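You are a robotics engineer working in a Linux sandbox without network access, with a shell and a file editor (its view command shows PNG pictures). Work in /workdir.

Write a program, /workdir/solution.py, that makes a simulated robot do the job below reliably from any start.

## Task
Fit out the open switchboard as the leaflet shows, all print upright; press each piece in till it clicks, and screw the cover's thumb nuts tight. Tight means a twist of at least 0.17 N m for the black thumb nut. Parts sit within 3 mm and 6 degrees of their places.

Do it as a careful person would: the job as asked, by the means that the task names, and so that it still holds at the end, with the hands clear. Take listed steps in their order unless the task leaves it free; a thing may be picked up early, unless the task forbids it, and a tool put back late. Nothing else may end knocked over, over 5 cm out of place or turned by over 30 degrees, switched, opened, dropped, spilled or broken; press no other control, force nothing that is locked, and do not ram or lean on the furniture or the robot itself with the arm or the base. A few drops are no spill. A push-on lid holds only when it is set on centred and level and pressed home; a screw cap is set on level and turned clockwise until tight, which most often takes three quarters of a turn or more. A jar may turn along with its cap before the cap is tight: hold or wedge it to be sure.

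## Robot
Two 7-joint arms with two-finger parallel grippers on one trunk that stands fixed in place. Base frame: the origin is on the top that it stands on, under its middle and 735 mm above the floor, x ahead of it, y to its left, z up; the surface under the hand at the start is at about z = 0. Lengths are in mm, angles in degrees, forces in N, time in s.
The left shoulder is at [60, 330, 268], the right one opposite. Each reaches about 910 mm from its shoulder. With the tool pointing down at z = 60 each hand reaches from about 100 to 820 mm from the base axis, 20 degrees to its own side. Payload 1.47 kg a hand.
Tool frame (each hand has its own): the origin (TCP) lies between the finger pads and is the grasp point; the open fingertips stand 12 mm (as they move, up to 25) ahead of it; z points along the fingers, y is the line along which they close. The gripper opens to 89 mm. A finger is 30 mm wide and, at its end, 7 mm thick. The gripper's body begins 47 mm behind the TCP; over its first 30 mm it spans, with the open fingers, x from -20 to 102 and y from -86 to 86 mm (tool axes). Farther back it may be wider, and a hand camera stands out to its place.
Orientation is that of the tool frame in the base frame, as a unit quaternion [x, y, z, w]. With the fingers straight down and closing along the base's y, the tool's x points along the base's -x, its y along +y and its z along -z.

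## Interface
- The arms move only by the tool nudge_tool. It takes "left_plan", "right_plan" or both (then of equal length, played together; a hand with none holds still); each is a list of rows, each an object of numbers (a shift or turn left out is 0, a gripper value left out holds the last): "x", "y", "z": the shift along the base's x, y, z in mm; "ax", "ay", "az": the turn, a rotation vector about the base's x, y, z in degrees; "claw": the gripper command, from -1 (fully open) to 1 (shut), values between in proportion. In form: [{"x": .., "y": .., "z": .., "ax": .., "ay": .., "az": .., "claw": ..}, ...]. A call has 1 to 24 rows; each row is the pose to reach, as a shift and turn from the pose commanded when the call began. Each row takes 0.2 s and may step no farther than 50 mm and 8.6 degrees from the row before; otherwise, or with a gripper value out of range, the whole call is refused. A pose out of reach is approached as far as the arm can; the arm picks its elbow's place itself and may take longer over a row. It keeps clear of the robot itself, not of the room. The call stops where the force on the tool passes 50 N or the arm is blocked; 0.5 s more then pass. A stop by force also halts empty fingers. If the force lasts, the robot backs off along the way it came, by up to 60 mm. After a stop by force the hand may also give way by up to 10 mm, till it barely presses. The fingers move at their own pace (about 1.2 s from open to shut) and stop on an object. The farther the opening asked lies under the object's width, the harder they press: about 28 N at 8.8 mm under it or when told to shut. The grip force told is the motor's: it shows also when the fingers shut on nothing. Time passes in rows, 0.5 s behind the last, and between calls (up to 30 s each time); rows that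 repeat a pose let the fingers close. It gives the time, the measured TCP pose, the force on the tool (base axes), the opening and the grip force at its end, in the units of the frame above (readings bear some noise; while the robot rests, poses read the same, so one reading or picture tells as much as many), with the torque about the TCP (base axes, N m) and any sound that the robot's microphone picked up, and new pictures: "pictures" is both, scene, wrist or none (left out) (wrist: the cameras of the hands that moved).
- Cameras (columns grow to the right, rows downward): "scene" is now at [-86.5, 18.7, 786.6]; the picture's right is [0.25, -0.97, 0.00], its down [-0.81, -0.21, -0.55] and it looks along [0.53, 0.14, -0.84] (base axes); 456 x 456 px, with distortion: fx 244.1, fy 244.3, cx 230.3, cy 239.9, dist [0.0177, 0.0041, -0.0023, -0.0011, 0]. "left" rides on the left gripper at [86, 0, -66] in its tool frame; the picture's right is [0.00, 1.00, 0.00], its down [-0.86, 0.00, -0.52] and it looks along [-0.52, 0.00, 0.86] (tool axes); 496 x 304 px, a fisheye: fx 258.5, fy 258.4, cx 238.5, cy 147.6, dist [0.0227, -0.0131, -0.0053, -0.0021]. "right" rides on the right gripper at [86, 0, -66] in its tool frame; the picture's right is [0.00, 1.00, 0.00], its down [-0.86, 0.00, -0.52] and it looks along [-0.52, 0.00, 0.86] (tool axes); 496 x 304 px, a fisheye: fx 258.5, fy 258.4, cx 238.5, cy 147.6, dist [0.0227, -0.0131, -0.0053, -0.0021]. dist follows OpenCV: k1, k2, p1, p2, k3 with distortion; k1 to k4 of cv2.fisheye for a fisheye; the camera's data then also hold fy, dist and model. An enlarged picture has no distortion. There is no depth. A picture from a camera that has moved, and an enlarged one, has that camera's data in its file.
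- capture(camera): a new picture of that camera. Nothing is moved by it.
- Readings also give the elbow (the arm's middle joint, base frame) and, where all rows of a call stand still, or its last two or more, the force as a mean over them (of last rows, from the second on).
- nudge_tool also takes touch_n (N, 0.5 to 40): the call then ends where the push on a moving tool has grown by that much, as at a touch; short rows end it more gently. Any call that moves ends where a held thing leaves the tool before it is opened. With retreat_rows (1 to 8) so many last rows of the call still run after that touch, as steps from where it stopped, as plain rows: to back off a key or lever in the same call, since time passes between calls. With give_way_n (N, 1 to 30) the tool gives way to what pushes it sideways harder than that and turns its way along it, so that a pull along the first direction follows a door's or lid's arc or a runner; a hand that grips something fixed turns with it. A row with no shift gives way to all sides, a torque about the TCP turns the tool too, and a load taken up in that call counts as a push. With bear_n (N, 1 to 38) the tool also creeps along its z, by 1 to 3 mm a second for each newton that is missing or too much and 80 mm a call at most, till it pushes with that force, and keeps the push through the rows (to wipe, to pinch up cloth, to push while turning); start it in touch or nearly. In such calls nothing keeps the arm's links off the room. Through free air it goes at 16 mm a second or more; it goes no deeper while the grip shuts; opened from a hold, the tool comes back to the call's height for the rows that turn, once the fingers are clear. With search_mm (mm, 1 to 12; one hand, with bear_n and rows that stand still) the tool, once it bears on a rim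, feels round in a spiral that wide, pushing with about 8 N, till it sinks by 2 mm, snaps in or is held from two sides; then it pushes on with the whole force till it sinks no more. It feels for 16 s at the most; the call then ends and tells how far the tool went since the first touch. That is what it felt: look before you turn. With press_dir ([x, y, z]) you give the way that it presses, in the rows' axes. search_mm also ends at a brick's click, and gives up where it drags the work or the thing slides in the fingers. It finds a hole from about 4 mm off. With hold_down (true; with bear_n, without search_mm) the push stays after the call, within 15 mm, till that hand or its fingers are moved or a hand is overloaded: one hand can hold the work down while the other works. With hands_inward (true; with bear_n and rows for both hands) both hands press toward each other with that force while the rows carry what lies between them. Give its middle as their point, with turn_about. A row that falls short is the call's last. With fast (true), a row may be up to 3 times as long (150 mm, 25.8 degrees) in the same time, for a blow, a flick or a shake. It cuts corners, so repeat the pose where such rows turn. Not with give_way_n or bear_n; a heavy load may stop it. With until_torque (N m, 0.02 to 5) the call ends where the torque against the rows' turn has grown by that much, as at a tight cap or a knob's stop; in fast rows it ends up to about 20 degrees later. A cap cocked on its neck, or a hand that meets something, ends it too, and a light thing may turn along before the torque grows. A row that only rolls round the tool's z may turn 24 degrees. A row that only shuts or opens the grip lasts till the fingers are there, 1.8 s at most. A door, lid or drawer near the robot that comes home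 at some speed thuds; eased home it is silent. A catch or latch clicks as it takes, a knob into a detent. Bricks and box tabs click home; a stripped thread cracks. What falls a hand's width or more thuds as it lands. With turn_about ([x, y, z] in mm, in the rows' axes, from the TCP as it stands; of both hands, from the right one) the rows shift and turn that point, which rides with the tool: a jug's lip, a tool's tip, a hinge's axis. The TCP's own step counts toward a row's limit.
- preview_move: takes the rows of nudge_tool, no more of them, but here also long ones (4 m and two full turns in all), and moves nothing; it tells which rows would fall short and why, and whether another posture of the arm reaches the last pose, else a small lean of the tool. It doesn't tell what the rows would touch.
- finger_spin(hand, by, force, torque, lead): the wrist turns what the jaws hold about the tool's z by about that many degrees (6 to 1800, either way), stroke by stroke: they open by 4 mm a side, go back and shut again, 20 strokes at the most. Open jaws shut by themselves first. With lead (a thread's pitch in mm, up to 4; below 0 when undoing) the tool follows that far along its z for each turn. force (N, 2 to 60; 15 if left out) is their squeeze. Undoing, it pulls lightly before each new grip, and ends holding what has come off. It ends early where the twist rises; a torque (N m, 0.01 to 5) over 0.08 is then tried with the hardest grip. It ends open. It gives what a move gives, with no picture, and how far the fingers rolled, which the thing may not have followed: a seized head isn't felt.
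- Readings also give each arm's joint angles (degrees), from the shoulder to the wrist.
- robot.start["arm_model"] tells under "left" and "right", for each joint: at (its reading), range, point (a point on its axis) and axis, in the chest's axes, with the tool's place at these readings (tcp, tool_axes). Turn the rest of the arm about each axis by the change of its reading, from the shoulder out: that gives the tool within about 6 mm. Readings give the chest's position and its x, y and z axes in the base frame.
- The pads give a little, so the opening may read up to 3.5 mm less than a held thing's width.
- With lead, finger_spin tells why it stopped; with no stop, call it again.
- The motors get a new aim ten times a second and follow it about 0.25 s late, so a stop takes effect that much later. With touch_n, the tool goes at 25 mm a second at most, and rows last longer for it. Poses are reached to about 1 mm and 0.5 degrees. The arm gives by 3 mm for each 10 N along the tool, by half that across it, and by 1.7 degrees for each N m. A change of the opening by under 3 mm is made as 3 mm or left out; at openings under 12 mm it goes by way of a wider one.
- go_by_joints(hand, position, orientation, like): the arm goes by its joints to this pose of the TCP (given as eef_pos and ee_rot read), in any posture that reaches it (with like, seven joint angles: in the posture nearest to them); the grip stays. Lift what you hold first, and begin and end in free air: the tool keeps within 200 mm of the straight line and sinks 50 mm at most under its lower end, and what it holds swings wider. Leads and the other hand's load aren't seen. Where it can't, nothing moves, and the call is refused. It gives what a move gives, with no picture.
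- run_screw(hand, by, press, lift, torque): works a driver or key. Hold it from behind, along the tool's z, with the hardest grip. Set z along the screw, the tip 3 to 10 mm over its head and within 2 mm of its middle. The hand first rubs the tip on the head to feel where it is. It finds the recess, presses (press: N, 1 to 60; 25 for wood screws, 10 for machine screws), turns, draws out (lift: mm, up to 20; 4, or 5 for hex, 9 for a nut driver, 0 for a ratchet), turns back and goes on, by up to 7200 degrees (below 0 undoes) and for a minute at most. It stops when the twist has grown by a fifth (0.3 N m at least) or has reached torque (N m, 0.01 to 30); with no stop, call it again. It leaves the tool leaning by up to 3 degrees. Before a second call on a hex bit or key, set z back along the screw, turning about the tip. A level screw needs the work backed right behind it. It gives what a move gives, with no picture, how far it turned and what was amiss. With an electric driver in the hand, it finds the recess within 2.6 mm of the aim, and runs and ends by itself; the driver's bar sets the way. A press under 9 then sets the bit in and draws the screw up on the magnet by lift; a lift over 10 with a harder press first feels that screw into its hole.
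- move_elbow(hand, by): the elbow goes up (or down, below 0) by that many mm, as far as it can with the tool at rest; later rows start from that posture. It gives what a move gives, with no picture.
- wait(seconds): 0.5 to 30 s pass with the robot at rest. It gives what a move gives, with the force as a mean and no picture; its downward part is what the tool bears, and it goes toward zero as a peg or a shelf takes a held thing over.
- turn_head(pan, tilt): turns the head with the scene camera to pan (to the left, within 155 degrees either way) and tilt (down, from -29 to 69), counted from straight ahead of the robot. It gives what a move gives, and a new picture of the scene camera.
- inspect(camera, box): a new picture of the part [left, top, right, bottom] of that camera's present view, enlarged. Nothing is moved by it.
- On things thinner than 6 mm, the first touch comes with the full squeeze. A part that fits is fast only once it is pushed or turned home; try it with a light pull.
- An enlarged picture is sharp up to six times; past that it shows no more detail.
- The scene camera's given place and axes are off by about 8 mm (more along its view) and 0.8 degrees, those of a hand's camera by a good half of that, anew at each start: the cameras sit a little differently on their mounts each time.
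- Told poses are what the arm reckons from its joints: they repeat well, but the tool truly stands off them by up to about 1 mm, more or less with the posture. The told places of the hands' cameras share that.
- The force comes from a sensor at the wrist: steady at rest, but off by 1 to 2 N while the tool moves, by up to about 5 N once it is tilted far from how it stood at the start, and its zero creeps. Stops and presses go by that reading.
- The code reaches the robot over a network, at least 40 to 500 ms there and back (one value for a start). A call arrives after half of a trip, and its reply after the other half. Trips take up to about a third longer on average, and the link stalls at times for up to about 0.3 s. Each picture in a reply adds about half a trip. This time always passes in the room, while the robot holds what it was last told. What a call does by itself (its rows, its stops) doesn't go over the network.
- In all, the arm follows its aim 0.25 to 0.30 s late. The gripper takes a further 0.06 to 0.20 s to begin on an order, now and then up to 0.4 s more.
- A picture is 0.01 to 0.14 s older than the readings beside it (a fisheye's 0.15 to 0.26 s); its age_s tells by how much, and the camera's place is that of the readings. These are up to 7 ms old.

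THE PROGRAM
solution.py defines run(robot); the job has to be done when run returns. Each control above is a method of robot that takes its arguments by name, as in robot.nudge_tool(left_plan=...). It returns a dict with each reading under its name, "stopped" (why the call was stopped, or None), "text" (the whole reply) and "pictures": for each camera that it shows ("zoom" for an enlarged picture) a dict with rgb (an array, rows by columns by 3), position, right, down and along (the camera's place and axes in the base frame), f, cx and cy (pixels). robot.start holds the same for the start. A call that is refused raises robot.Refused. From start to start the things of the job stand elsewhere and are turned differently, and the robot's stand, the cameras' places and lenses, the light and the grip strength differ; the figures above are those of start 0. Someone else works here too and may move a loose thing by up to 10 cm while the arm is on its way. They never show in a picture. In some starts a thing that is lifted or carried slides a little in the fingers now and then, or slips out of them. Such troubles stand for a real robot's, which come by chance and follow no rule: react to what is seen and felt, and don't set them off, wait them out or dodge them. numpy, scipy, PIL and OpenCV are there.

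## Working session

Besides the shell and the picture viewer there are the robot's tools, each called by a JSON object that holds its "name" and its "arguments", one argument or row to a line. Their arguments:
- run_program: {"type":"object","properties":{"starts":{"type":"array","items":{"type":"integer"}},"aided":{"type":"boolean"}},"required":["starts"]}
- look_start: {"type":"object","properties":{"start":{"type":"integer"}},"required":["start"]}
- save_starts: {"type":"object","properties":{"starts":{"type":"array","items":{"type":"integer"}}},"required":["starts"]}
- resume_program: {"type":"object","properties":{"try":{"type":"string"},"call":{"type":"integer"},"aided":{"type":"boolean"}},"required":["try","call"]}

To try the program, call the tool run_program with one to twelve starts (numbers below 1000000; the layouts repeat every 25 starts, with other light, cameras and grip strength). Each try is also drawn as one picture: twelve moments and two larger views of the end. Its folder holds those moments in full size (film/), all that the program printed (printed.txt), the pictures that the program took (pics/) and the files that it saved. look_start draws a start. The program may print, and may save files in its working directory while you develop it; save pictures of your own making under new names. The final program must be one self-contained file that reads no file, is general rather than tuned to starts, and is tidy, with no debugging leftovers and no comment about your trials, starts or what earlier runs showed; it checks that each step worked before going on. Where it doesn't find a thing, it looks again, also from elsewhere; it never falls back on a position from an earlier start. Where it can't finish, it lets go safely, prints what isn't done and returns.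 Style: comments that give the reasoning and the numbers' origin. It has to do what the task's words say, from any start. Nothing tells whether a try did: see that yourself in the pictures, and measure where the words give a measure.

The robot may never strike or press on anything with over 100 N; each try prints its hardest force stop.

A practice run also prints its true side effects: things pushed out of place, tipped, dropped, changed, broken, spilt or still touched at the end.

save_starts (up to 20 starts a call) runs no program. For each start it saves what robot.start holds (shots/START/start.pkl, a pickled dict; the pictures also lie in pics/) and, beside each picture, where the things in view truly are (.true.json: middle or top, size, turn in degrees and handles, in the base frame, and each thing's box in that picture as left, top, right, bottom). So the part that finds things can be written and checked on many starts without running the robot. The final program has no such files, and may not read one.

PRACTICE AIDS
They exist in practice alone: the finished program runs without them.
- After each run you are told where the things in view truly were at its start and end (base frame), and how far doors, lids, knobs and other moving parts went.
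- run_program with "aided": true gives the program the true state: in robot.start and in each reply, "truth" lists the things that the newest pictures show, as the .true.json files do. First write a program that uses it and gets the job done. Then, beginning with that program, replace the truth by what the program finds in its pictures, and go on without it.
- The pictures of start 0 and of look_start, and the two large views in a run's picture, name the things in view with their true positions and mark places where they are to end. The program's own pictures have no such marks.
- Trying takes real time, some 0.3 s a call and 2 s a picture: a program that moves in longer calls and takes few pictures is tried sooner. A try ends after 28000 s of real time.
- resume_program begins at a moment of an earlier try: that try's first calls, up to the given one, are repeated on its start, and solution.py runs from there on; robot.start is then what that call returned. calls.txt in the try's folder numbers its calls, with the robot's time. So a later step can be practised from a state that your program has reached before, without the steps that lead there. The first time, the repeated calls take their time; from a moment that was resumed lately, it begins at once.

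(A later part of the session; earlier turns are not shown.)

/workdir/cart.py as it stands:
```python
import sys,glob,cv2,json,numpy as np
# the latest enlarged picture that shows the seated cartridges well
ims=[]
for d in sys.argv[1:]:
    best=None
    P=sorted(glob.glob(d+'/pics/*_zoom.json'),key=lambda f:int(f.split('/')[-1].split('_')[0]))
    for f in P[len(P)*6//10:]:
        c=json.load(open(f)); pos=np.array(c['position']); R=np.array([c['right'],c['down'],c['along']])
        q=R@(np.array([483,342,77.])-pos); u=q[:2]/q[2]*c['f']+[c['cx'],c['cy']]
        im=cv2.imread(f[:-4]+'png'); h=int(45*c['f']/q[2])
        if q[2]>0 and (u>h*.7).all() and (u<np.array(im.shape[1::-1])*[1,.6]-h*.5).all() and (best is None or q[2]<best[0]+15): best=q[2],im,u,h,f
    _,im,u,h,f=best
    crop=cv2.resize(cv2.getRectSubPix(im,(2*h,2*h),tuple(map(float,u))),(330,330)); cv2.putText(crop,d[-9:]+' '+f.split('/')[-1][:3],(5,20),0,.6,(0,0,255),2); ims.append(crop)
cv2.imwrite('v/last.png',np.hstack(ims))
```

View /workdir/v/last.png

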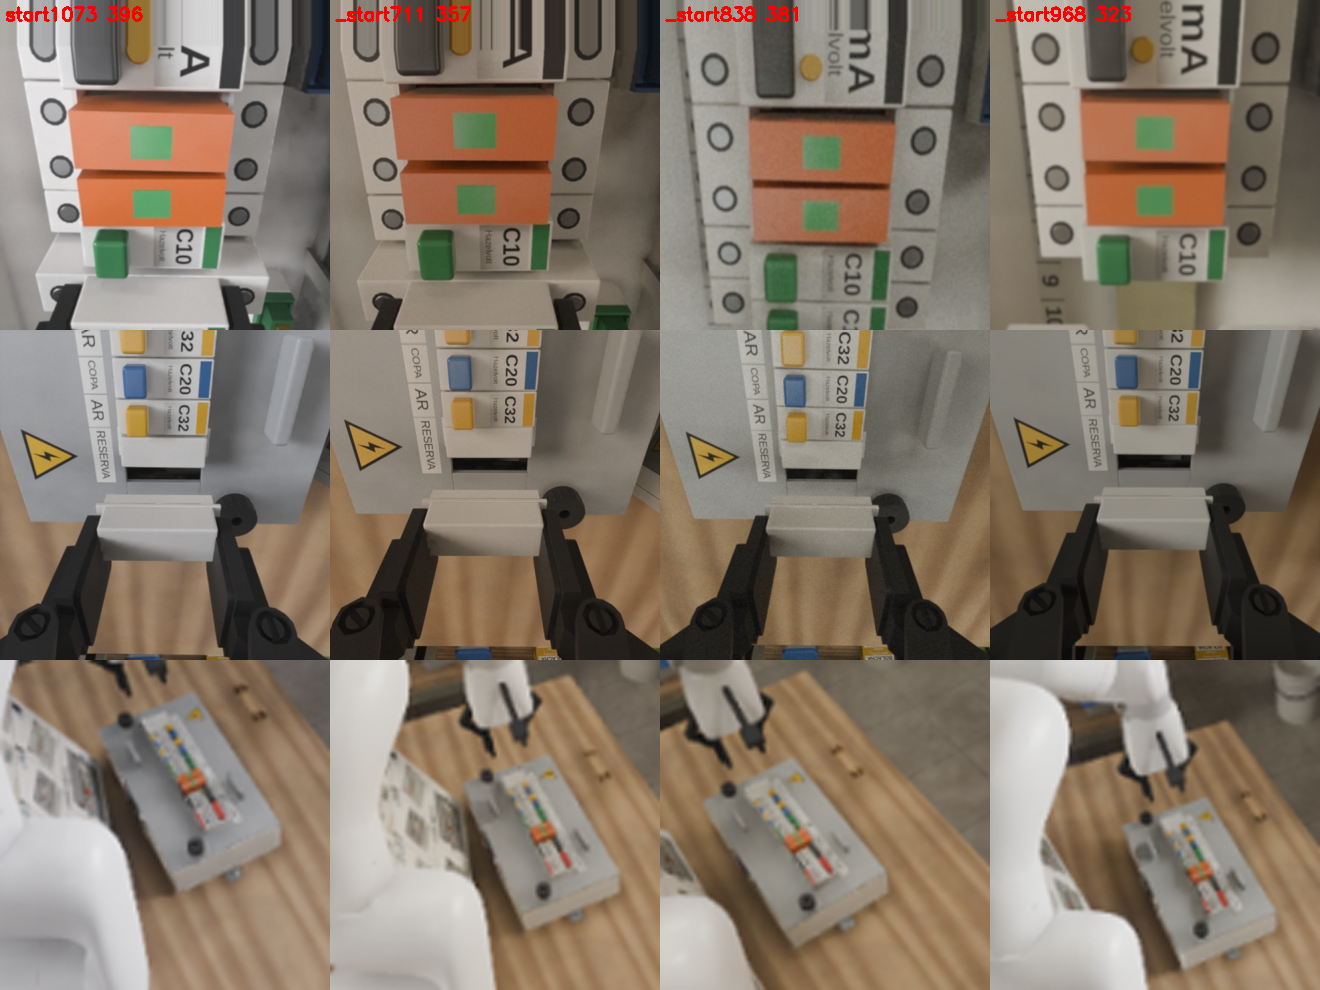

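{"name": "run_program", "arguments": {
  "starts": [1204,1309,1430,1552]
}}

```text
start 1204: the program ran to its end; ended at 1586 s after 592 calls; force stops 0; side effects: none; picture: runs/042_start1204/film.png
truly, at the start (base frame, mm): grey front cover middle [738.0, 613.0, 11.0], turned 132.0 degrees; cable entry plate middle [739.0, 375.0, 17.0], turned -149.0 degrees; red main switch middle [292.0, 113.0, 38.0], turned 58.0 degrees; black leakage switch middle [330.0, 13.0, 18.0], turned -44.0 degrees; surge protector base middle [202.0, 331.0, 18.0], turned 165.0 degrees; orange surge cartridge middle [410.0, -50.0, 7.0], turned 58.0 degrees; orange surge cartridge middle [510.0, 172.0, 7.0], turned 67.0 degrees; green circuit breaker middle [419.0, 32.0, 38.0], turned 48.0 degrees; green circuit breaker middle [315.0, 197.0, 38.0], turned 53.0 degrees; blue circuit breaker middle [496.0, 77.0, 38.0], turned 82.0 degrees; yellow circuit breaker middle [380.0, 125.0, 38.0], turned 45.0 degrees; blue circuit breaker middle [431.0, 147.0, 38.0], turned 59.0 degrees; yellow circuit breaker middle [323.0, 374.0, 38.0], turned 59.0 degrees; blue neutral bar middle [615.0, 152.0, 5.0], turned -136.0 degrees; green earth bar middle [671.0, 253.0, 5.0], turned 59.0 degrees; black thumb nut middle [514.0, 585.0, 9.0], turned 176.0 degrees
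truly, at the end (base frame, mm): grey front cover middle [509.0, 368.0, 64.0], turned 45.0 degrees; cable entry plate middle [444.0, 432.0, 35.0], turned -135.0 degrees; red main switch middle [432.0, 291.0, 45.0], turned 45.0 degrees; black leakage switch middle [458.0, 316.0, 45.0], turned 45.0 degrees; surge protector base middle [483.0, 342.0, 35.0], turned 45.0 degrees; orange surge cartridge middle [489.0, 348.0, 56.0], turned -135.0 degrees; orange surge cartridge middle [477.0, 336.0, 56.0], turned -135.0 degrees; green circuit breaker middle [515.0, 374.0, 45.0], turned 45.0 degrees; green circuit breaker middle [503.0, 361.0, 45.0], turned 45.0 degrees; blue circuit breaker middle [528.0, 387.0, 45.0], turned 45.0 degrees; yellow circuit breaker middle [541.0, 400.0, 45.0], turned 45.0 degrees; blue circuit breaker middle [554.0, 413.0, 45.0], turned 45.0 degrees; yellow circuit breaker middle [567.0, 426.0, 45.0], turned 45.0 degrees; blue neutral bar middle [404.0, 353.0, 37.0], turned 45.0 degrees; green earth bar middle [524.0, 473.0, 37.0], turned 45.0 degrees; black thumb nut middle [580.0, 503.0, 65.0], turned 55.0 degrees
At the leakage switch: the leakage switch sits badly in the fingers.
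At the surge base: it found no way there; nothing moved.
At the surge base: it found no way there; nothing moved.
At the surge base: it found no way there; nothing moved.
At the surge base: the surge base has left the fingers.
At the green breaker: the green breaker sits badly in the fingers.
At the blue breaker: the blue breaker sits badly in the fingers.
The switchboard is complete; 15 pieces were heard to click.

start 1309: the program ran to its end; ended at 1385 s after 530 calls; force stops 0; side effects: none; picture: runs/042_start1309/film.png
truly, at the start (base frame, mm): grey front cover middle [750.0, 587.0, 11.0], turned 133.0 degrees; cable entry plate middle [827.0, 361.0, 17.0], turned -133.0 degrees; red main switch middle [349.0, 49.0, 38.0], turned 50.0 degrees; black leakage switch middle [307.0, -84.0, 18.0], turned -176.0 degrees; surge protector base middle [271.0, 132.0, 18.0], turned 146.0 degrees; orange surge cartridge middle [514.0, 152.0, 7.0], turned -33.0 degrees; orange surge cartridge middle [221.0, 227.0, 7.0], turned 23.0 degrees; green circuit breaker middle [450.0, 53.0, 38.0], turned 43.0 degrees; green circuit breaker middle [311.0, 206.0, 38.0], turned 42.0 degrees; blue circuit breaker middle [476.0, 84.0, 38.0], turned 47.0 degrees; yellow circuit breaker middle [381.0, 138.0, 38.0], turned 49.0 degrees; blue circuit breaker middle [420.0, 183.0, 38.0], turned 52.0 degrees; yellow circuit breaker middle [330.0, 295.0, 38.0], turned 37.0 degrees; blue neutral bar middle [559.0, 107.0, 5.0], turned 63.0 degrees; green earth bar middle [622.0, 267.0, 5.0], turned 38.0 degrees; black thumb nut middle [662.0, 322.0, 9.0], turned 74.0 degrees
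truly, at the end (base frame, mm): grey front cover middle [508.0, 367.0, 64.0], turned 45.0 degrees; cable entry plate middle [444.0, 432.0, 35.0], turned -135.0 degrees; red main switch middle [432.0, 291.0, 45.0], turned 45.0 degrees; black leakage switch middle [458.0, 316.0, 45.0], turned 45.0 degrees; surge protector base middle [483.0, 342.0, 35.0], turned 45.0 degrees; orange surge cartridge middle [489.0, 348.0, 56.0], turned -136.0 degrees; orange surge cartridge middle [477.0, 336.0, 56.0], turned -135.0 degrees; green circuit breaker middle [503.0, 361.0, 45.0], turned 44.0 degrees; green circuit breaker middle [515.0, 374.0, 45.0], turned 45.0 degrees; blue circuit breaker middle [554.0, 413.0, 45.0], turned 45.0 degrees; yellow circuit breaker middle [541.0, 400.0, 45.0], turned 44.0 degrees; blue circuit breaker middle [528.0, 387.0, 45.0], turned 45.0 degrees; yellow circuit breaker middle [567.0, 426.0, 45.0], turned 45.0 degrees; blue neutral bar middle [404.0, 353.0, 37.0], turned 45.0 degrees; green earth bar middle [524.0, 473.0, 37.0], turned 45.0 degrees; black thumb nut middle [580.0, 503.0, 65.0], turned -13.0 degrees
At the cartridge: the fingers stopped at 0.0 mm on the cartridge.
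The switchboard is complete; 15 pieces were heard to click.

start 1430: the program ran to its end; ended at 1549 s after 552 calls; force stops 0; side effects: none; picture: runs/042_start1430/film.png
truly, at the start (base frame, mm): grey front cover middle [776.0, 582.0, 11.0], turned 139.0 degrees; cable entry plate middle [659.0, 188.0, 17.0], turned 36.0 degrees; red main switch middle [382.0, -46.0, 18.0], turned 112.0 degrees; black leakage switch middle [266.0, 84.0, 18.0], turned -156.0 degrees; surge protector base middle [515.0, 169.0, 18.0], turned 143.0 degrees; orange surge cartridge middle [371.0, 50.0, 7.0], turned 58.0 degrees; orange surge cartridge middle [665.0, 279.0, 7.0], turned -128.0 degrees; green circuit breaker middle [478.0, 42.0, 38.0], turned 44.0 degrees; green circuit breaker middle [281.0, 219.0, 38.0], turned 29.0 degrees; blue circuit breaker middle [513.0, 70.0, 38.0], turned 50.0 degrees; yellow circuit breaker middle [345.0, 142.0, 38.0], turned 38.0 degrees; blue circuit breaker middle [417.0, 143.0, 38.0], turned 49.0 degrees; yellow circuit breaker middle [309.0, 260.0, 38.0], turned 53.0 degrees; blue neutral bar middle [566.0, 106.0, 5.0], turned -92.0 degrees; green earth bar middle [644.0, 342.0, 5.0], turned -131.0 degrees; black thumb nut middle [749.0, 264.0, 9.0], turned -55.0 degrees
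truly, at the end (base frame, mm): grey front cover middle [508.0, 368.0, 64.0], turned 45.0 degrees; cable entry plate middle [444.0, 432.0, 35.0], turned 45.0 degrees; red main switch middle [432.0, 291.0, 45.0], turned 45.0 degrees; black leakage switch middle [458.0, 316.0, 45.0], turned 45.0 degrees; surge protector base middle [483.0, 342.0, 35.0], turned 45.0 degrees; orange surge cartridge middle [477.0, 336.0, 57.0], turned 46.0 degrees; orange surge cartridge middle [489.0, 348.0, 56.0], turned -135.0 degrees; green circuit breaker middle [503.0, 361.0, 45.0], turned 45.0 degrees; green circuit breaker middle [515.0, 374.0, 45.0], turned 45.0 degrees; blue circuit breaker middle [528.0, 387.0, 45.0], turned 45.0 degrees; yellow circuit breaker middle [541.0, 400.0, 45.0], turned 44.0 degrees; blue circuit breaker middle [554.0, 413.0, 45.0], turned 45.0 degrees; yellow circuit breaker middle [567.0, 426.0, 45.0], turned 44.0 degrees; blue neutral bar middle [404.0, 353.0, 37.0], turned 45.0 degrees; black thumb nut middle [374.0, 296.0, 65.0], turned -20.0 degrees; white blanking piece middle [579.0, 439.0, 62.0], turned 45.0 degrees
The switchboard is complete; 15 pieces were heard to click.

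start 1552: the program ran to its end; ended at 1373 s after 505 calls; force stops 0; side effects: none; picture: runs/042_start1552/film.png
truly, at the start (base frame, mm): grey front cover middle [770.0, 569.0, 11.0], turned 127.0 degrees; cable entry plate middle [730.0, 241.0, 17.0], turned -141.0 degrees; red main switch middle [305.0, 120.0, 38.0], turned 51.0 degrees; black leakage switch middle [338.0, -38.0, 18.0], turned -37.0 degrees; surge protector base middle [134.0, 181.0, 18.0], turned 120.0 degrees; orange surge cartridge middle [195.0, 123.0, 7.0], turned -132.0 degrees; orange surge cartridge middle [545.0, 150.0, 7.0], turned -49.0 degrees; green circuit breaker middle [458.0, 45.0, 38.0], turned 49.0 degrees; green circuit breaker middle [256.0, 223.0, 38.0], turned 54.0 degrees; blue circuit breaker middle [479.0, 80.0, 38.0], turned 44.0 degrees; yellow circuit breaker middle [340.0, 170.0, 38.0], turned 49.0 degrees; blue circuit breaker middle [416.0, 166.0, 38.0], turned 42.0 degrees; yellow circuit breaker middle [260.0, 302.0, 38.0], turned 59.0 degrees; blue neutral bar middle [625.0, 242.0, 5.0], turned -141.0 degrees; green earth bar middle [417.0, -73.0, 5.0], turned -127.0 degrees; black thumb nut middle [545.0, 224.0, 9.0], turned -44.0 degrees
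truly, at the end (base frame, mm): grey front cover middle [509.0, 368.0, 64.0], turned 45.0 degrees; red main switch middle [432.0, 291.0, 45.0], turned 45.0 degrees; black leakage switch middle [458.0, 316.0, 45.0], turned 45.0 degrees; surge protector base middle [483.0, 342.0, 35.0], turned 45.0 degrees; orange surge cartridge middle [477.0, 336.0, 56.0], turned 45.0 degrees; orange surge cartridge middle [489.0, 348.0, 56.0], turned 45.0 degrees; green circuit breaker middle [503.0, 361.0, 45.0], turned 45.0 degrees; green circuit breaker middle [515.0, 374.0, 45.0], turned 45.0 degrees; blue circuit breaker middle [528.0, 387.0, 45.0], turned 45.0 degrees; yellow circuit breaker middle [541.0, 400.0, 45.0], turned 45.0 degrees; blue circuit breaker middle [554.0, 413.0, 45.0], turned 44.0 degrees; yellow circuit breaker middle [567.0, 426.0, 45.0], turned 45.0 degrees; blue neutral bar middle [404.0, 353.0, 37.0], turned 45.0 degrees; green earth bar middle [524.0, 473.0, 37.0], turned 45.0 degrees; black thumb nut middle [580.0, 503.0, 65.0], turned -162.0 degrees; white blanking piece middle [579.0, 439.0, 62.0], turned 45.0 degrees
The switchboard is complete; 15 pieces were heard to click.
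```

```bash
cd /workdir && md5sum solution.py runs/04[012]_start*/solution.py | cut -c1-32 | sort | uniq -c && python3 cart.py runs/042_start* && cp v/last.png v/cart.png && python3 - <<'P'
import glob,cv2,numpy as np
a=[];c=[]
for d in sorted(glob.glob('runs/042_start*')):
    P=sorted(glob.glob(d+'/pics/*.png'),key=lambda f:int(f.split('/')[-1].split('_')[0]))
    a.append(cv2.resize(cv2.imread(P[-2]),(330,330),interpolation=cv2.INTER_AREA))
    e=cv2.imread(sorted(glob.glob(d+'/film/*.png'))[-1]); h,w=e.shape[:2]
    c.append(cv2.resize(e[int(h*.32):int(h*.58),int(w*.36):int(w*.53)],(330,330),interpolation=cv2.INTER_CUBIC))
cv2.imwrite('v/last.png',np.vstack([cv2.imread('v/cart.png'),np.hstack(a),np.hstack(c)]))
P
for d in runs/04[012]_start*; do echo $d spins $(grep -c finger_spin $d/calls.txt); done; cat runs/04[012]_start*/printed.txt | sed 's/^At the [a-z ]*: //; s/the [a-z]* \?\(breaker\|switch\|base\|bar\|cartridge\|blank\)/X/; s/the \(cartridge\|blank\)/X/' | sort | uniq -c
```

```text
     13 7236e068c305ec7c460104737963cccf
runs/040_start201 spins 8
runs/040_start328 spins 8
runs/040_start456 spins 8
runs/040_start583 spins 8
runs/041_start1073 spins 8
runs/041_start711 spins 8
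runs/041_start838 spins 8
runs/041_start968 spins 8
runs/042_start1204 spins 8
runs/042_start1309 spins 8
runs/042_start1430 spins 8
runs/042_start1552 spins 8
     12 The switchboard is complete; 15 pieces were heard to click.
      5 X has left the fingers.
      2 X has met something on its way in.
      4 X sits badly in the fingers.
      1 X touches 8 mm above the top.
      3 it found no way there; nothing moved.
      3 the fingers stopped at 0.0 mm on X.
```

View /workdir/v/last.png

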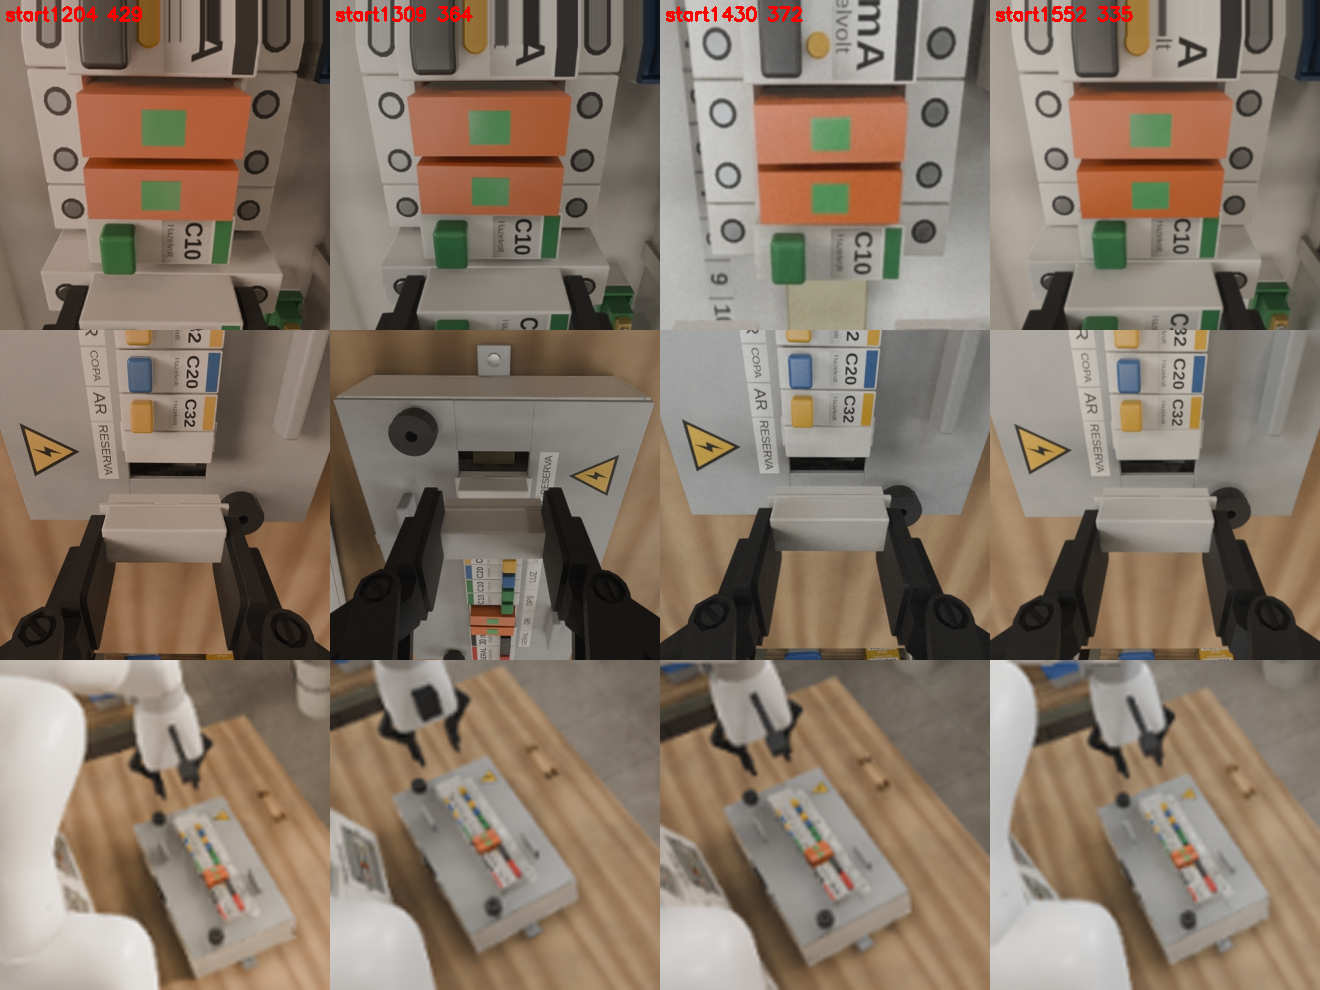

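```bash
cd /workdir && cp solution.py final_v1.py
```

```text
(no output)
```

{"name": "run_program", "arguments": {
  "starts": [1600,1712,1814,1920]
}}

```text
start 1600: the program ran to its end; ended at 1532 s after 559 calls; force stops 0; side effects: none; picture: runs/043_start1600/film.png
truly, at the start (base frame, mm): grey front cover middle [738.0, 578.0, 11.0], turned 135.0 degrees; cable entry plate middle [647.0, 258.0, 17.0], turned 45.0 degrees; red main switch middle [291.0, 101.0, 18.0], turned -5.0 degrees; black leakage switch middle [301.0, -111.0, 18.0], turned 158.0 degrees; surge protector base middle [202.0, 191.0, 18.0], turned 71.0 degrees; orange surge cartridge middle [348.0, -18.0, 7.0], turned 65.0 degrees; orange surge cartridge middle [655.0, 147.0, 7.0], turned -105.0 degrees; green circuit breaker middle [456.0, 20.0, 38.0], turned 61.0 degrees; green circuit breaker middle [293.0, 225.0, 38.0], turned 40.0 degrees; blue circuit breaker middle [492.0, 52.0, 38.0], turned 47.0 degrees; yellow circuit breaker middle [398.0, 117.0, 38.0], turned 42.0 degrees; blue circuit breaker middle [380.0, 241.0, 38.0], turned 50.0 degrees; yellow circuit breaker middle [312.0, 314.0, 38.0], turned 32.0 degrees; blue neutral bar middle [497.0, 135.0, 5.0], turned 52.0 degrees; green earth bar middle [542.0, 215.0, 5.0], turned -171.0 degrees; black thumb nut middle [820.0, 369.0, 9.0], turned 63.0 degrees
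truly, at the end (base frame, mm): grey front cover middle [508.0, 367.0, 64.0], turned 45.0 degrees; cable entry plate middle [444.0, 432.0, 35.0], turned 45.0 degrees; red main switch middle [432.0, 291.0, 45.0], turned 45.0 degrees; black leakage switch middle [458.0, 316.0, 45.0], turned 45.0 degrees; surge protector base middle [483.0, 342.0, 35.0], turned 45.0 degrees; orange surge cartridge middle [477.0, 336.0, 56.0], turned 44.0 degrees; orange surge cartridge middle [489.0, 348.0, 56.0], turned 45.0 degrees; green circuit breaker middle [503.0, 361.0, 45.0], turned 45.0 degrees; green circuit breaker middle [515.0, 374.0, 45.0], turned 45.0 degrees; blue circuit breaker middle [528.0, 387.0, 45.0], turned 45.0 degrees; yellow circuit breaker middle [541.0, 400.0, 45.0], turned 45.0 degrees; blue circuit breaker middle [554.0, 413.0, 45.0], turned 45.0 degrees; yellow circuit breaker middle [567.0, 426.0, 45.0], turned 44.0 degrees; blue neutral bar middle [404.0, 353.0, 37.0], turned 45.0 degrees; green earth bar middle [524.0, 473.0, 37.0], turned 45.0 degrees; black thumb nut middle [580.0, 503.0, 65.0], turned 78.0 degrees
The switchboard is complete; 15 pieces were heard to click.

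start 1712: the program ran to its end; ended at 1343 s after 503 calls; force stops 0; side effects: none; picture: runs/043_start1712/film.png
truly, at the start (base frame, mm): grey front cover middle [739.0, 618.0, 11.0], turned 135.0 degrees; cable entry plate middle [583.0, 394.0, 21.0], turned -157.0 degrees; red main switch middle [437.0, -46.0, 18.0], turned -131.0 degrees; black leakage switch middle [295.0, 58.0, 18.0], turned 34.0 degrees; surge protector base middle [290.0, 321.0, 18.0], turned 140.0 degrees; orange surge cartridge middle [194.0, 296.0, 7.0], turned 108.0 degrees; orange surge cartridge middle [352.0, -17.0, 7.0], turned -146.0 degrees; green circuit breaker middle [461.0, 49.0, 38.0], turned 41.0 degrees; green circuit breaker middle [284.0, 173.0, 38.0], turned 46.0 degrees; blue circuit breaker middle [496.0, 74.0, 38.0], turned 48.0 degrees; yellow circuit breaker middle [387.0, 117.0, 38.0], turned 37.0 degrees; blue circuit breaker middle [414.0, 159.0, 38.0], turned 45.0 degrees; yellow circuit breaker middle [321.0, 207.0, 38.0], turned 50.0 degrees; blue neutral bar middle [637.0, 126.0, 5.0], turned 33.0 degrees; green earth bar middle [567.0, 162.0, 5.0], turned -127.0 degrees; black thumb nut middle [693.0, 256.0, 9.0], turned -98.0 degrees
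truly, at the end (base frame, mm): grey front cover middle [508.0, 368.0, 64.0], turned 45.0 degrees; cable entry plate middle [444.0, 432.0, 35.0], turned -135.0 degrees; red main switch middle [432.0, 291.0, 45.0], turned 45.0 degrees; black leakage switch middle [458.0, 316.0, 45.0], turned 45.0 degrees; surge protector base middle [483.0, 342.0, 35.0], turned 45.0 degrees; orange surge cartridge middle [490.0, 349.0, 56.0], turned -136.0 degrees; orange surge cartridge middle [477.0, 336.0, 56.0], turned -135.0 degrees; green circuit breaker middle [503.0, 361.0, 45.0], turned 45.0 degrees; green circuit breaker middle [515.0, 374.0, 45.0], turned 45.0 degrees; blue circuit breaker middle [528.0, 387.0, 45.0], turned 45.0 degrees; yellow circuit breaker middle [567.0, 426.0, 45.0], turned 45.0 degrees; blue circuit breaker middle [554.0, 413.0, 45.0], turned 45.0 degrees; yellow circuit breaker middle [541.0, 400.0, 45.0], turned 45.0 degrees; blue neutral bar middle [404.0, 353.0, 37.0], turned 45.0 degrees; green earth bar middle [524.0, 473.0, 37.0], turned 45.0 degrees; black thumb nut middle [374.0, 296.0, 65.0], turned 36.0 degrees
The switchboard is complete; 15 pieces were heard to click.

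start 1814: the program ran to its end; ended at 1357 s after 528 calls; force stops 0; side effects: none; picture: runs/043_start1814/film.png
truly, at the start (base frame, mm): grey front cover middle [784.0, 527.0, 11.0], turned 129.0 degrees; cable entry plate middle [477.0, 384.0, 21.0], turned 57.0 degrees; red main switch middle [330.0, 101.0, 38.0], turned 33.0 degrees; black leakage switch middle [287.0, -90.0, 18.0], turned -137.0 degrees; surge protector base middle [142.0, 103.0, 18.0], turned 30.0 degrees; orange surge cartridge middle [183.0, 216.0, 7.0], turned -13.0 degrees; orange surge cartridge middle [360.0, -33.0, 7.0], turned -150.0 degrees; green circuit breaker middle [478.0, 36.0, 38.0], turned 39.0 degrees; green circuit breaker middle [302.0, 212.0, 38.0], turned 45.0 degrees; blue circuit breaker middle [512.0, 78.0, 38.0], turned 37.0 degrees; yellow circuit breaker middle [403.0, 115.0, 38.0], turned 42.0 degrees; blue circuit breaker middle [410.0, 166.0, 38.0], turned 46.0 degrees; yellow circuit breaker middle [320.0, 257.0, 38.0], turned 58.0 degrees; blue neutral bar middle [601.0, 158.0, 5.0], turned -48.0 degrees; green earth bar middle [659.0, 271.0, 5.0], turned -124.0 degrees; black thumb nut middle [693.0, 394.0, 9.0], turned 64.0 degrees
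truly, at the end (base frame, mm): grey front cover middle [509.0, 368.0, 64.0], turned 45.0 degrees; cable entry plate middle [444.0, 432.0, 35.0], turned 45.0 degrees; red main switch middle [432.0, 291.0, 45.0], turned 45.0 degrees; black leakage switch middle [458.0, 316.0, 45.0], turned 45.0 degrees; surge protector base middle [483.0, 342.0, 35.0], turned 45.0 degrees; orange surge cartridge middle [489.0, 348.0, 56.0], turned -135.0 degrees; orange surge cartridge middle [477.0, 336.0, 56.0], turned 45.0 degrees; green circuit breaker middle [503.0, 361.0, 45.0], turned 45.0 degrees; green circuit breaker middle [515.0, 374.0, 45.0], turned 45.0 degrees; blue circuit breaker middle [528.0, 387.0, 45.0], turned 45.0 degrees; yellow circuit breaker middle [541.0, 400.0, 45.0], turned 45.0 degrees; blue circuit breaker middle [554.0, 413.0, 45.0], turned 44.0 degrees; yellow circuit breaker middle [567.0, 426.0, 45.0], turned 45.0 degrees; blue neutral bar middle [404.0, 353.0, 37.0], turned 45.0 degrees; green earth bar middle [524.0, 473.0, 37.0], turned 45.0 degrees; black thumb nut middle [374.0, 296.0, 65.0], turned 111.0 degrees
At the surge base: the surge base has left the fingers.
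The switchboard is complete; 15 pieces were heard to click.

start 1920: the program ran to its end; ended at 946 s after 385 calls; force stops 0; side effects: none; picture: runs/043_start1920/film.png
truly, at the start (base frame, mm): grey front cover middle [739.0, 564.0, 11.0], turned -44.0 degrees; cable entry plate middle [441.0, 363.0, 21.0], turned 37.0 degrees; red main switch middle [359.0, -73.0, 18.0], turned 179.0 degrees; black leakage switch middle [274.0, 54.0, 18.0], turned 0.0 degrees; surge protector base middle [133.0, 91.0, 18.0], turned 62.0 degrees; orange surge cartridge middle [184.0, 220.0, 7.0], turned -133.0 degrees; orange surge cartridge middle [551.0, 133.0, 7.0], turned -158.0 degrees; green circuit breaker middle [419.0, 31.0, 38.0], turned 40.0 degrees; green circuit breaker middle [310.0, 209.0, 38.0], turned 45.0 degrees; blue circuit breaker middle [475.0, 56.0, 38.0], turned 14.0 degrees; yellow circuit breaker middle [347.0, 109.0, 38.0], turned 39.0 degrees; blue circuit breaker middle [387.0, 136.0, 38.0], turned 53.0 degrees; yellow circuit breaker middle [384.0, 199.0, 38.0], turned 47.0 degrees; blue neutral bar middle [586.0, 228.0, 5.0], turned 65.0 degrees; green earth bar middle [698.0, 230.0, 5.0], turned -9.0 degrees; black thumb nut middle [637.0, 278.0, 9.0], turned -69.0 degrees
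truly, at the end (base frame, mm): grey front cover middle [739.0, 564.0, 11.0], turned -44.0 degrees; cable entry plate middle [563.0, 216.0, 5.0], turned 45.0 degrees; red main switch middle [359.0, -73.0, 18.0], turned 179.0 degrees; black leakage switch middle [274.0, 54.0, 18.0], turned 0.0 degrees; surge protector base middle [133.0, 91.0, 18.0], turned 62.0 degrees; orange surge cartridge middle [184.0, 220.0, 7.0], turned -133.0 degrees; orange surge cartridge middle [551.0, 133.0, 7.0], turned -158.0 degrees; green circuit breaker middle [468.0, 144.0, 38.0], turned 45.0 degrees; green circuit breaker middle [310.0, 209.0, 38.0], turned 45.0 degrees; blue circuit breaker middle [475.0, 56.0, 38.0], turned 14.0 degrees; yellow circuit breaker middle [347.0, 109.0, 38.0], turned 39.0 degrees; blue circuit breaker middle [387.0, 136.0, 38.0], turned 53.0 degrees; yellow circuit breaker middle [384.0, 199.0, 38.0], turned 47.0 degrees; blue neutral bar middle [404.0, 353.0, 37.0], turned 45.0 degrees; green earth bar middle [524.0, 473.0, 37.0], turned 45.0 degrees; black thumb nut middle [637.0, 278.0, 9.0], turned -69.0 degrees
At the blue bar: the left hand stopped short: stopped in row 4 (left hand): the force on the tool changed by as much as was asked; the commanded pose now lies on the row's line, as far along as the tool got.
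Not fitted: entry plate, main switch, leakage switch, surge base, cartridge, cartridge, green breaker, green breaker, blue breaker, yellow breaker, blue breaker, yellow breaker, cover, nut, nut, blank, blank.
```

```bash
cd /workdir && md5sum solution.py final_v1.py && cat runs/043_start1920/printed.txt | cut -c1-200 && awk '{printf "%s:%d:%s ", $1,$2,substr($4,1,2)}' runs/043_start1920/calls.txt | fold -w 220
```

```text
7236e068c305ec7c460104737963cccf  solution.py
7236e068c305ec7c460104737963cccf  final_v1.py
At the blue bar: the left hand stopped short: stopped in row 4 (left hand): the force on the tool changed by as much as was asked; the commanded pose now lies on the row's line, as far along as the to
Not fitted: entry plate, main switch, leakage switch, surge base, cartridge, cartridge, green breaker, green breaker, blue breaker, yellow breaker, blue breaker, yellow breaker, cover, nut, nut, blank
1:2:go 2:2:in 3:4:go 4:4:in 5:6:go 6:6:in 7:9:go 8:9:in 9:11:go 10:12:in 11:13:go 12:13:in 13:15:go 14:15:in 15:17:go 16:19:go 17:19:in 18:21:go 19:21:in 20:23:go 21:23:in 22:25:go 23:25:in 24:28:go 25:30:go 26:30:in 27:
32:go 28:32:in 29:36:go 30:36:in 31:40:go 32:40:in 33:43:go 34:44:in 35:46:go 36:52:go 37:52:in 38:57:go 39:57:in 40:61:go 41:61:in 42:92:go 43:94:nu 44:95:in 45:99:nu 46:101:nu 47:102:nu 48:102:in 49:105:go 50:107:go 51
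:112:nu 52:113:nu 53:114:nu 54:120:go 55:120:in 56:122:go 57:125:go 58:128:go 59:129:in 60:134:go 61:138:go 62:140:nu 63:140:in 64:146:nu 65:147:nu 66:149:go 67:150:in 68:152:go 69:152:in 70:155:go 71:155:in 72:162:go 73
:162:in 74:165:go 75:165:in 76:170:go 77:173:go 78:173:in 79:176:go 80:178:go 81:178:in 82:184:go 83:190:go 84:192:nu 85:192:in 86:197:nu 87:199:nu 88:201:nu 89:201:in 90:207:go 91:212:nu 92:214:nu 93:215:nu 94:218:go 95
:221:go 96:222:nu 97:223:in 98:228:nu 99:230:nu 100:232:nu 101:235:go 102:237:go 103:239:nu 104:239:in 105:244:nu 106:245:nu 107:247:nu 108:248:nu 109:250:go 110:253:go 111:255:go 112:255:in 113:258:nu 114:258:in 115:260
:nu 116:263:nu 117:265:nu 118:267:nu 119:269:nu 120:270:nu 121:275:go 122:275:in 123:280:go 124:281:in 125:285:go 126:288:go 127:289:nu 128:289:in 129:295:nu 130:296:nu 131:298:nu 132:298:in 133:302:go 134:307:nu 135:308
:nu 136:310:nu 137:313:go 138:317:go 139:318:nu 140:319:in 141:324:nu 142:326:nu 143:328:nu 144:333:go 145:336:go 146:337:nu 147:337:in 148:342:nu 149:343:nu 150:345:nu 151:346:nu 152:349:go 153:351:go 154:353:go 155:354
:in 156:357:nu 157:357:in 158:359:nu 159:362:nu 160:364:nu 161:366:nu 162:368:nu 163:369:nu 164:372:go 165:374:nu 166:374:in 167:378:go 168:378:in 169:380:go 170:380:in 171:386:go 172:387:in 173:389:go 174:389:in 175:392
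:go 176:392:in 177:410:go 178:411:nu 179:411:in 180:415:nu 181:416:nu 182:418:nu 183:418:in 184:420:go 185:425:nu 186:427:nu 187:428:nu 188:437:go 189:438:nu 190:438:in 191:444:nu 192:445:nu 193:447:nu 194:447:in 195:460
:go 196:465:nu 197:466:nu 198:468:nu 199:475:go 200:476:nu 201:477:in 202:482:nu 203:485:nu 204:486:nu 205:487:in 206:491:go 207:496:nu 208:497:nu 209:499:nu 210:502:go 211:503:nu 212:503:in 213:509:nu 214:510:nu 215:512
:nu 216:512:in 217:520:go 218:525:nu 219:527:nu 220:528:nu 221:530:go 222:531:nu 223:531:in 224:537:nu 225:539:nu 226:540:nu 227:540:in 228:547:go 229:552:nu 230:554:nu 231:556:nu 232:558:go 233:559:nu 234:559:in 235:565
:nu 236:567:nu 237:569:nu 238:569:in 239:575:go 240:581:nu 241:582:nu 242:583:nu 243:585:go 244:586:nu 245:586:in 246:592:nu 247:594:nu 248:595:nu 249:595:in 250:602:go 251:607:nu 252:609:nu 253:610:nu 254:613:go 255:614
:nu 256:614:in 257:620:nu 258:622:nu 259:624:nu 260:624:in 261:631:go 262:636:nu 263:638:nu 264:640:nu 265:641:go 266:642:nu 267:643:in 268:649:nu 269:651:nu 270:652:nu 271:652:in 272:659:go 273:664:nu 274:666:nu 275:668
:nu 276:670:go 277:671:nu 278:671:in 279:677:nu 280:679:nu 281:681:nu 282:681:in 283:688:go 284:693:nu 285:695:nu 286:697:nu 287:698:go 288:699:nu 289:699:in 290:705:nu 291:707:nu 292:709:nu 293:709:in 294:715:go 295:720
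:nu 296:722:nu 297:724:nu 298:726:go 299:727:nu 300:728:in 301:733:nu 302:735:nu 303:737:nu 304:737:in 305:744:go 306:749:nu 307:751:nu 308:752:nu 309:754:go 310:755:nu 311:755:in 312:761:nu 313:763:nu 314:764:nu 315:764
:in 316:771:go 317:776:nu 318:778:nu 319:779:nu 320:782:go 321:783:nu 322:783:in 323:789:nu 324:791:nu 325:793:nu 326:793:in 327:799:go 328:805:nu 329:806:nu 330:807:nu 331:809:go 332:810:nu 333:810:in 334:816:nu 335:818
:nu 336:820:nu 337:820:in 338:826:go 339:832:nu 340:834:nu 341:835:nu 342:838:go 343:839:nu 344:839:in 345:845:nu 346:847:nu 347:848:nu 348:848:in 349:856:go 350:861:nu 351:863:nu 352:864:nu 353:866:go 354:867:nu 355:867
:in 356:873:nu 357:875:nu 358:877:nu 359:877:in 360:883:go 361:888:nu 362:890:nu 363:892:nu 364:895:go 365:896:nu 366:896:in 367:902:nu 368:904:nu 369:905:nu 370:905:in 371:912:go 372:917:nu 373:918:nu 374:920:nu 375:921
:go 376:922:nu 377:922:in 378:928:nu 379:930:nu 380:932:nu 381:932:in 382:938:go 383:943:nu 384:944:nu 385:945:nu 
```

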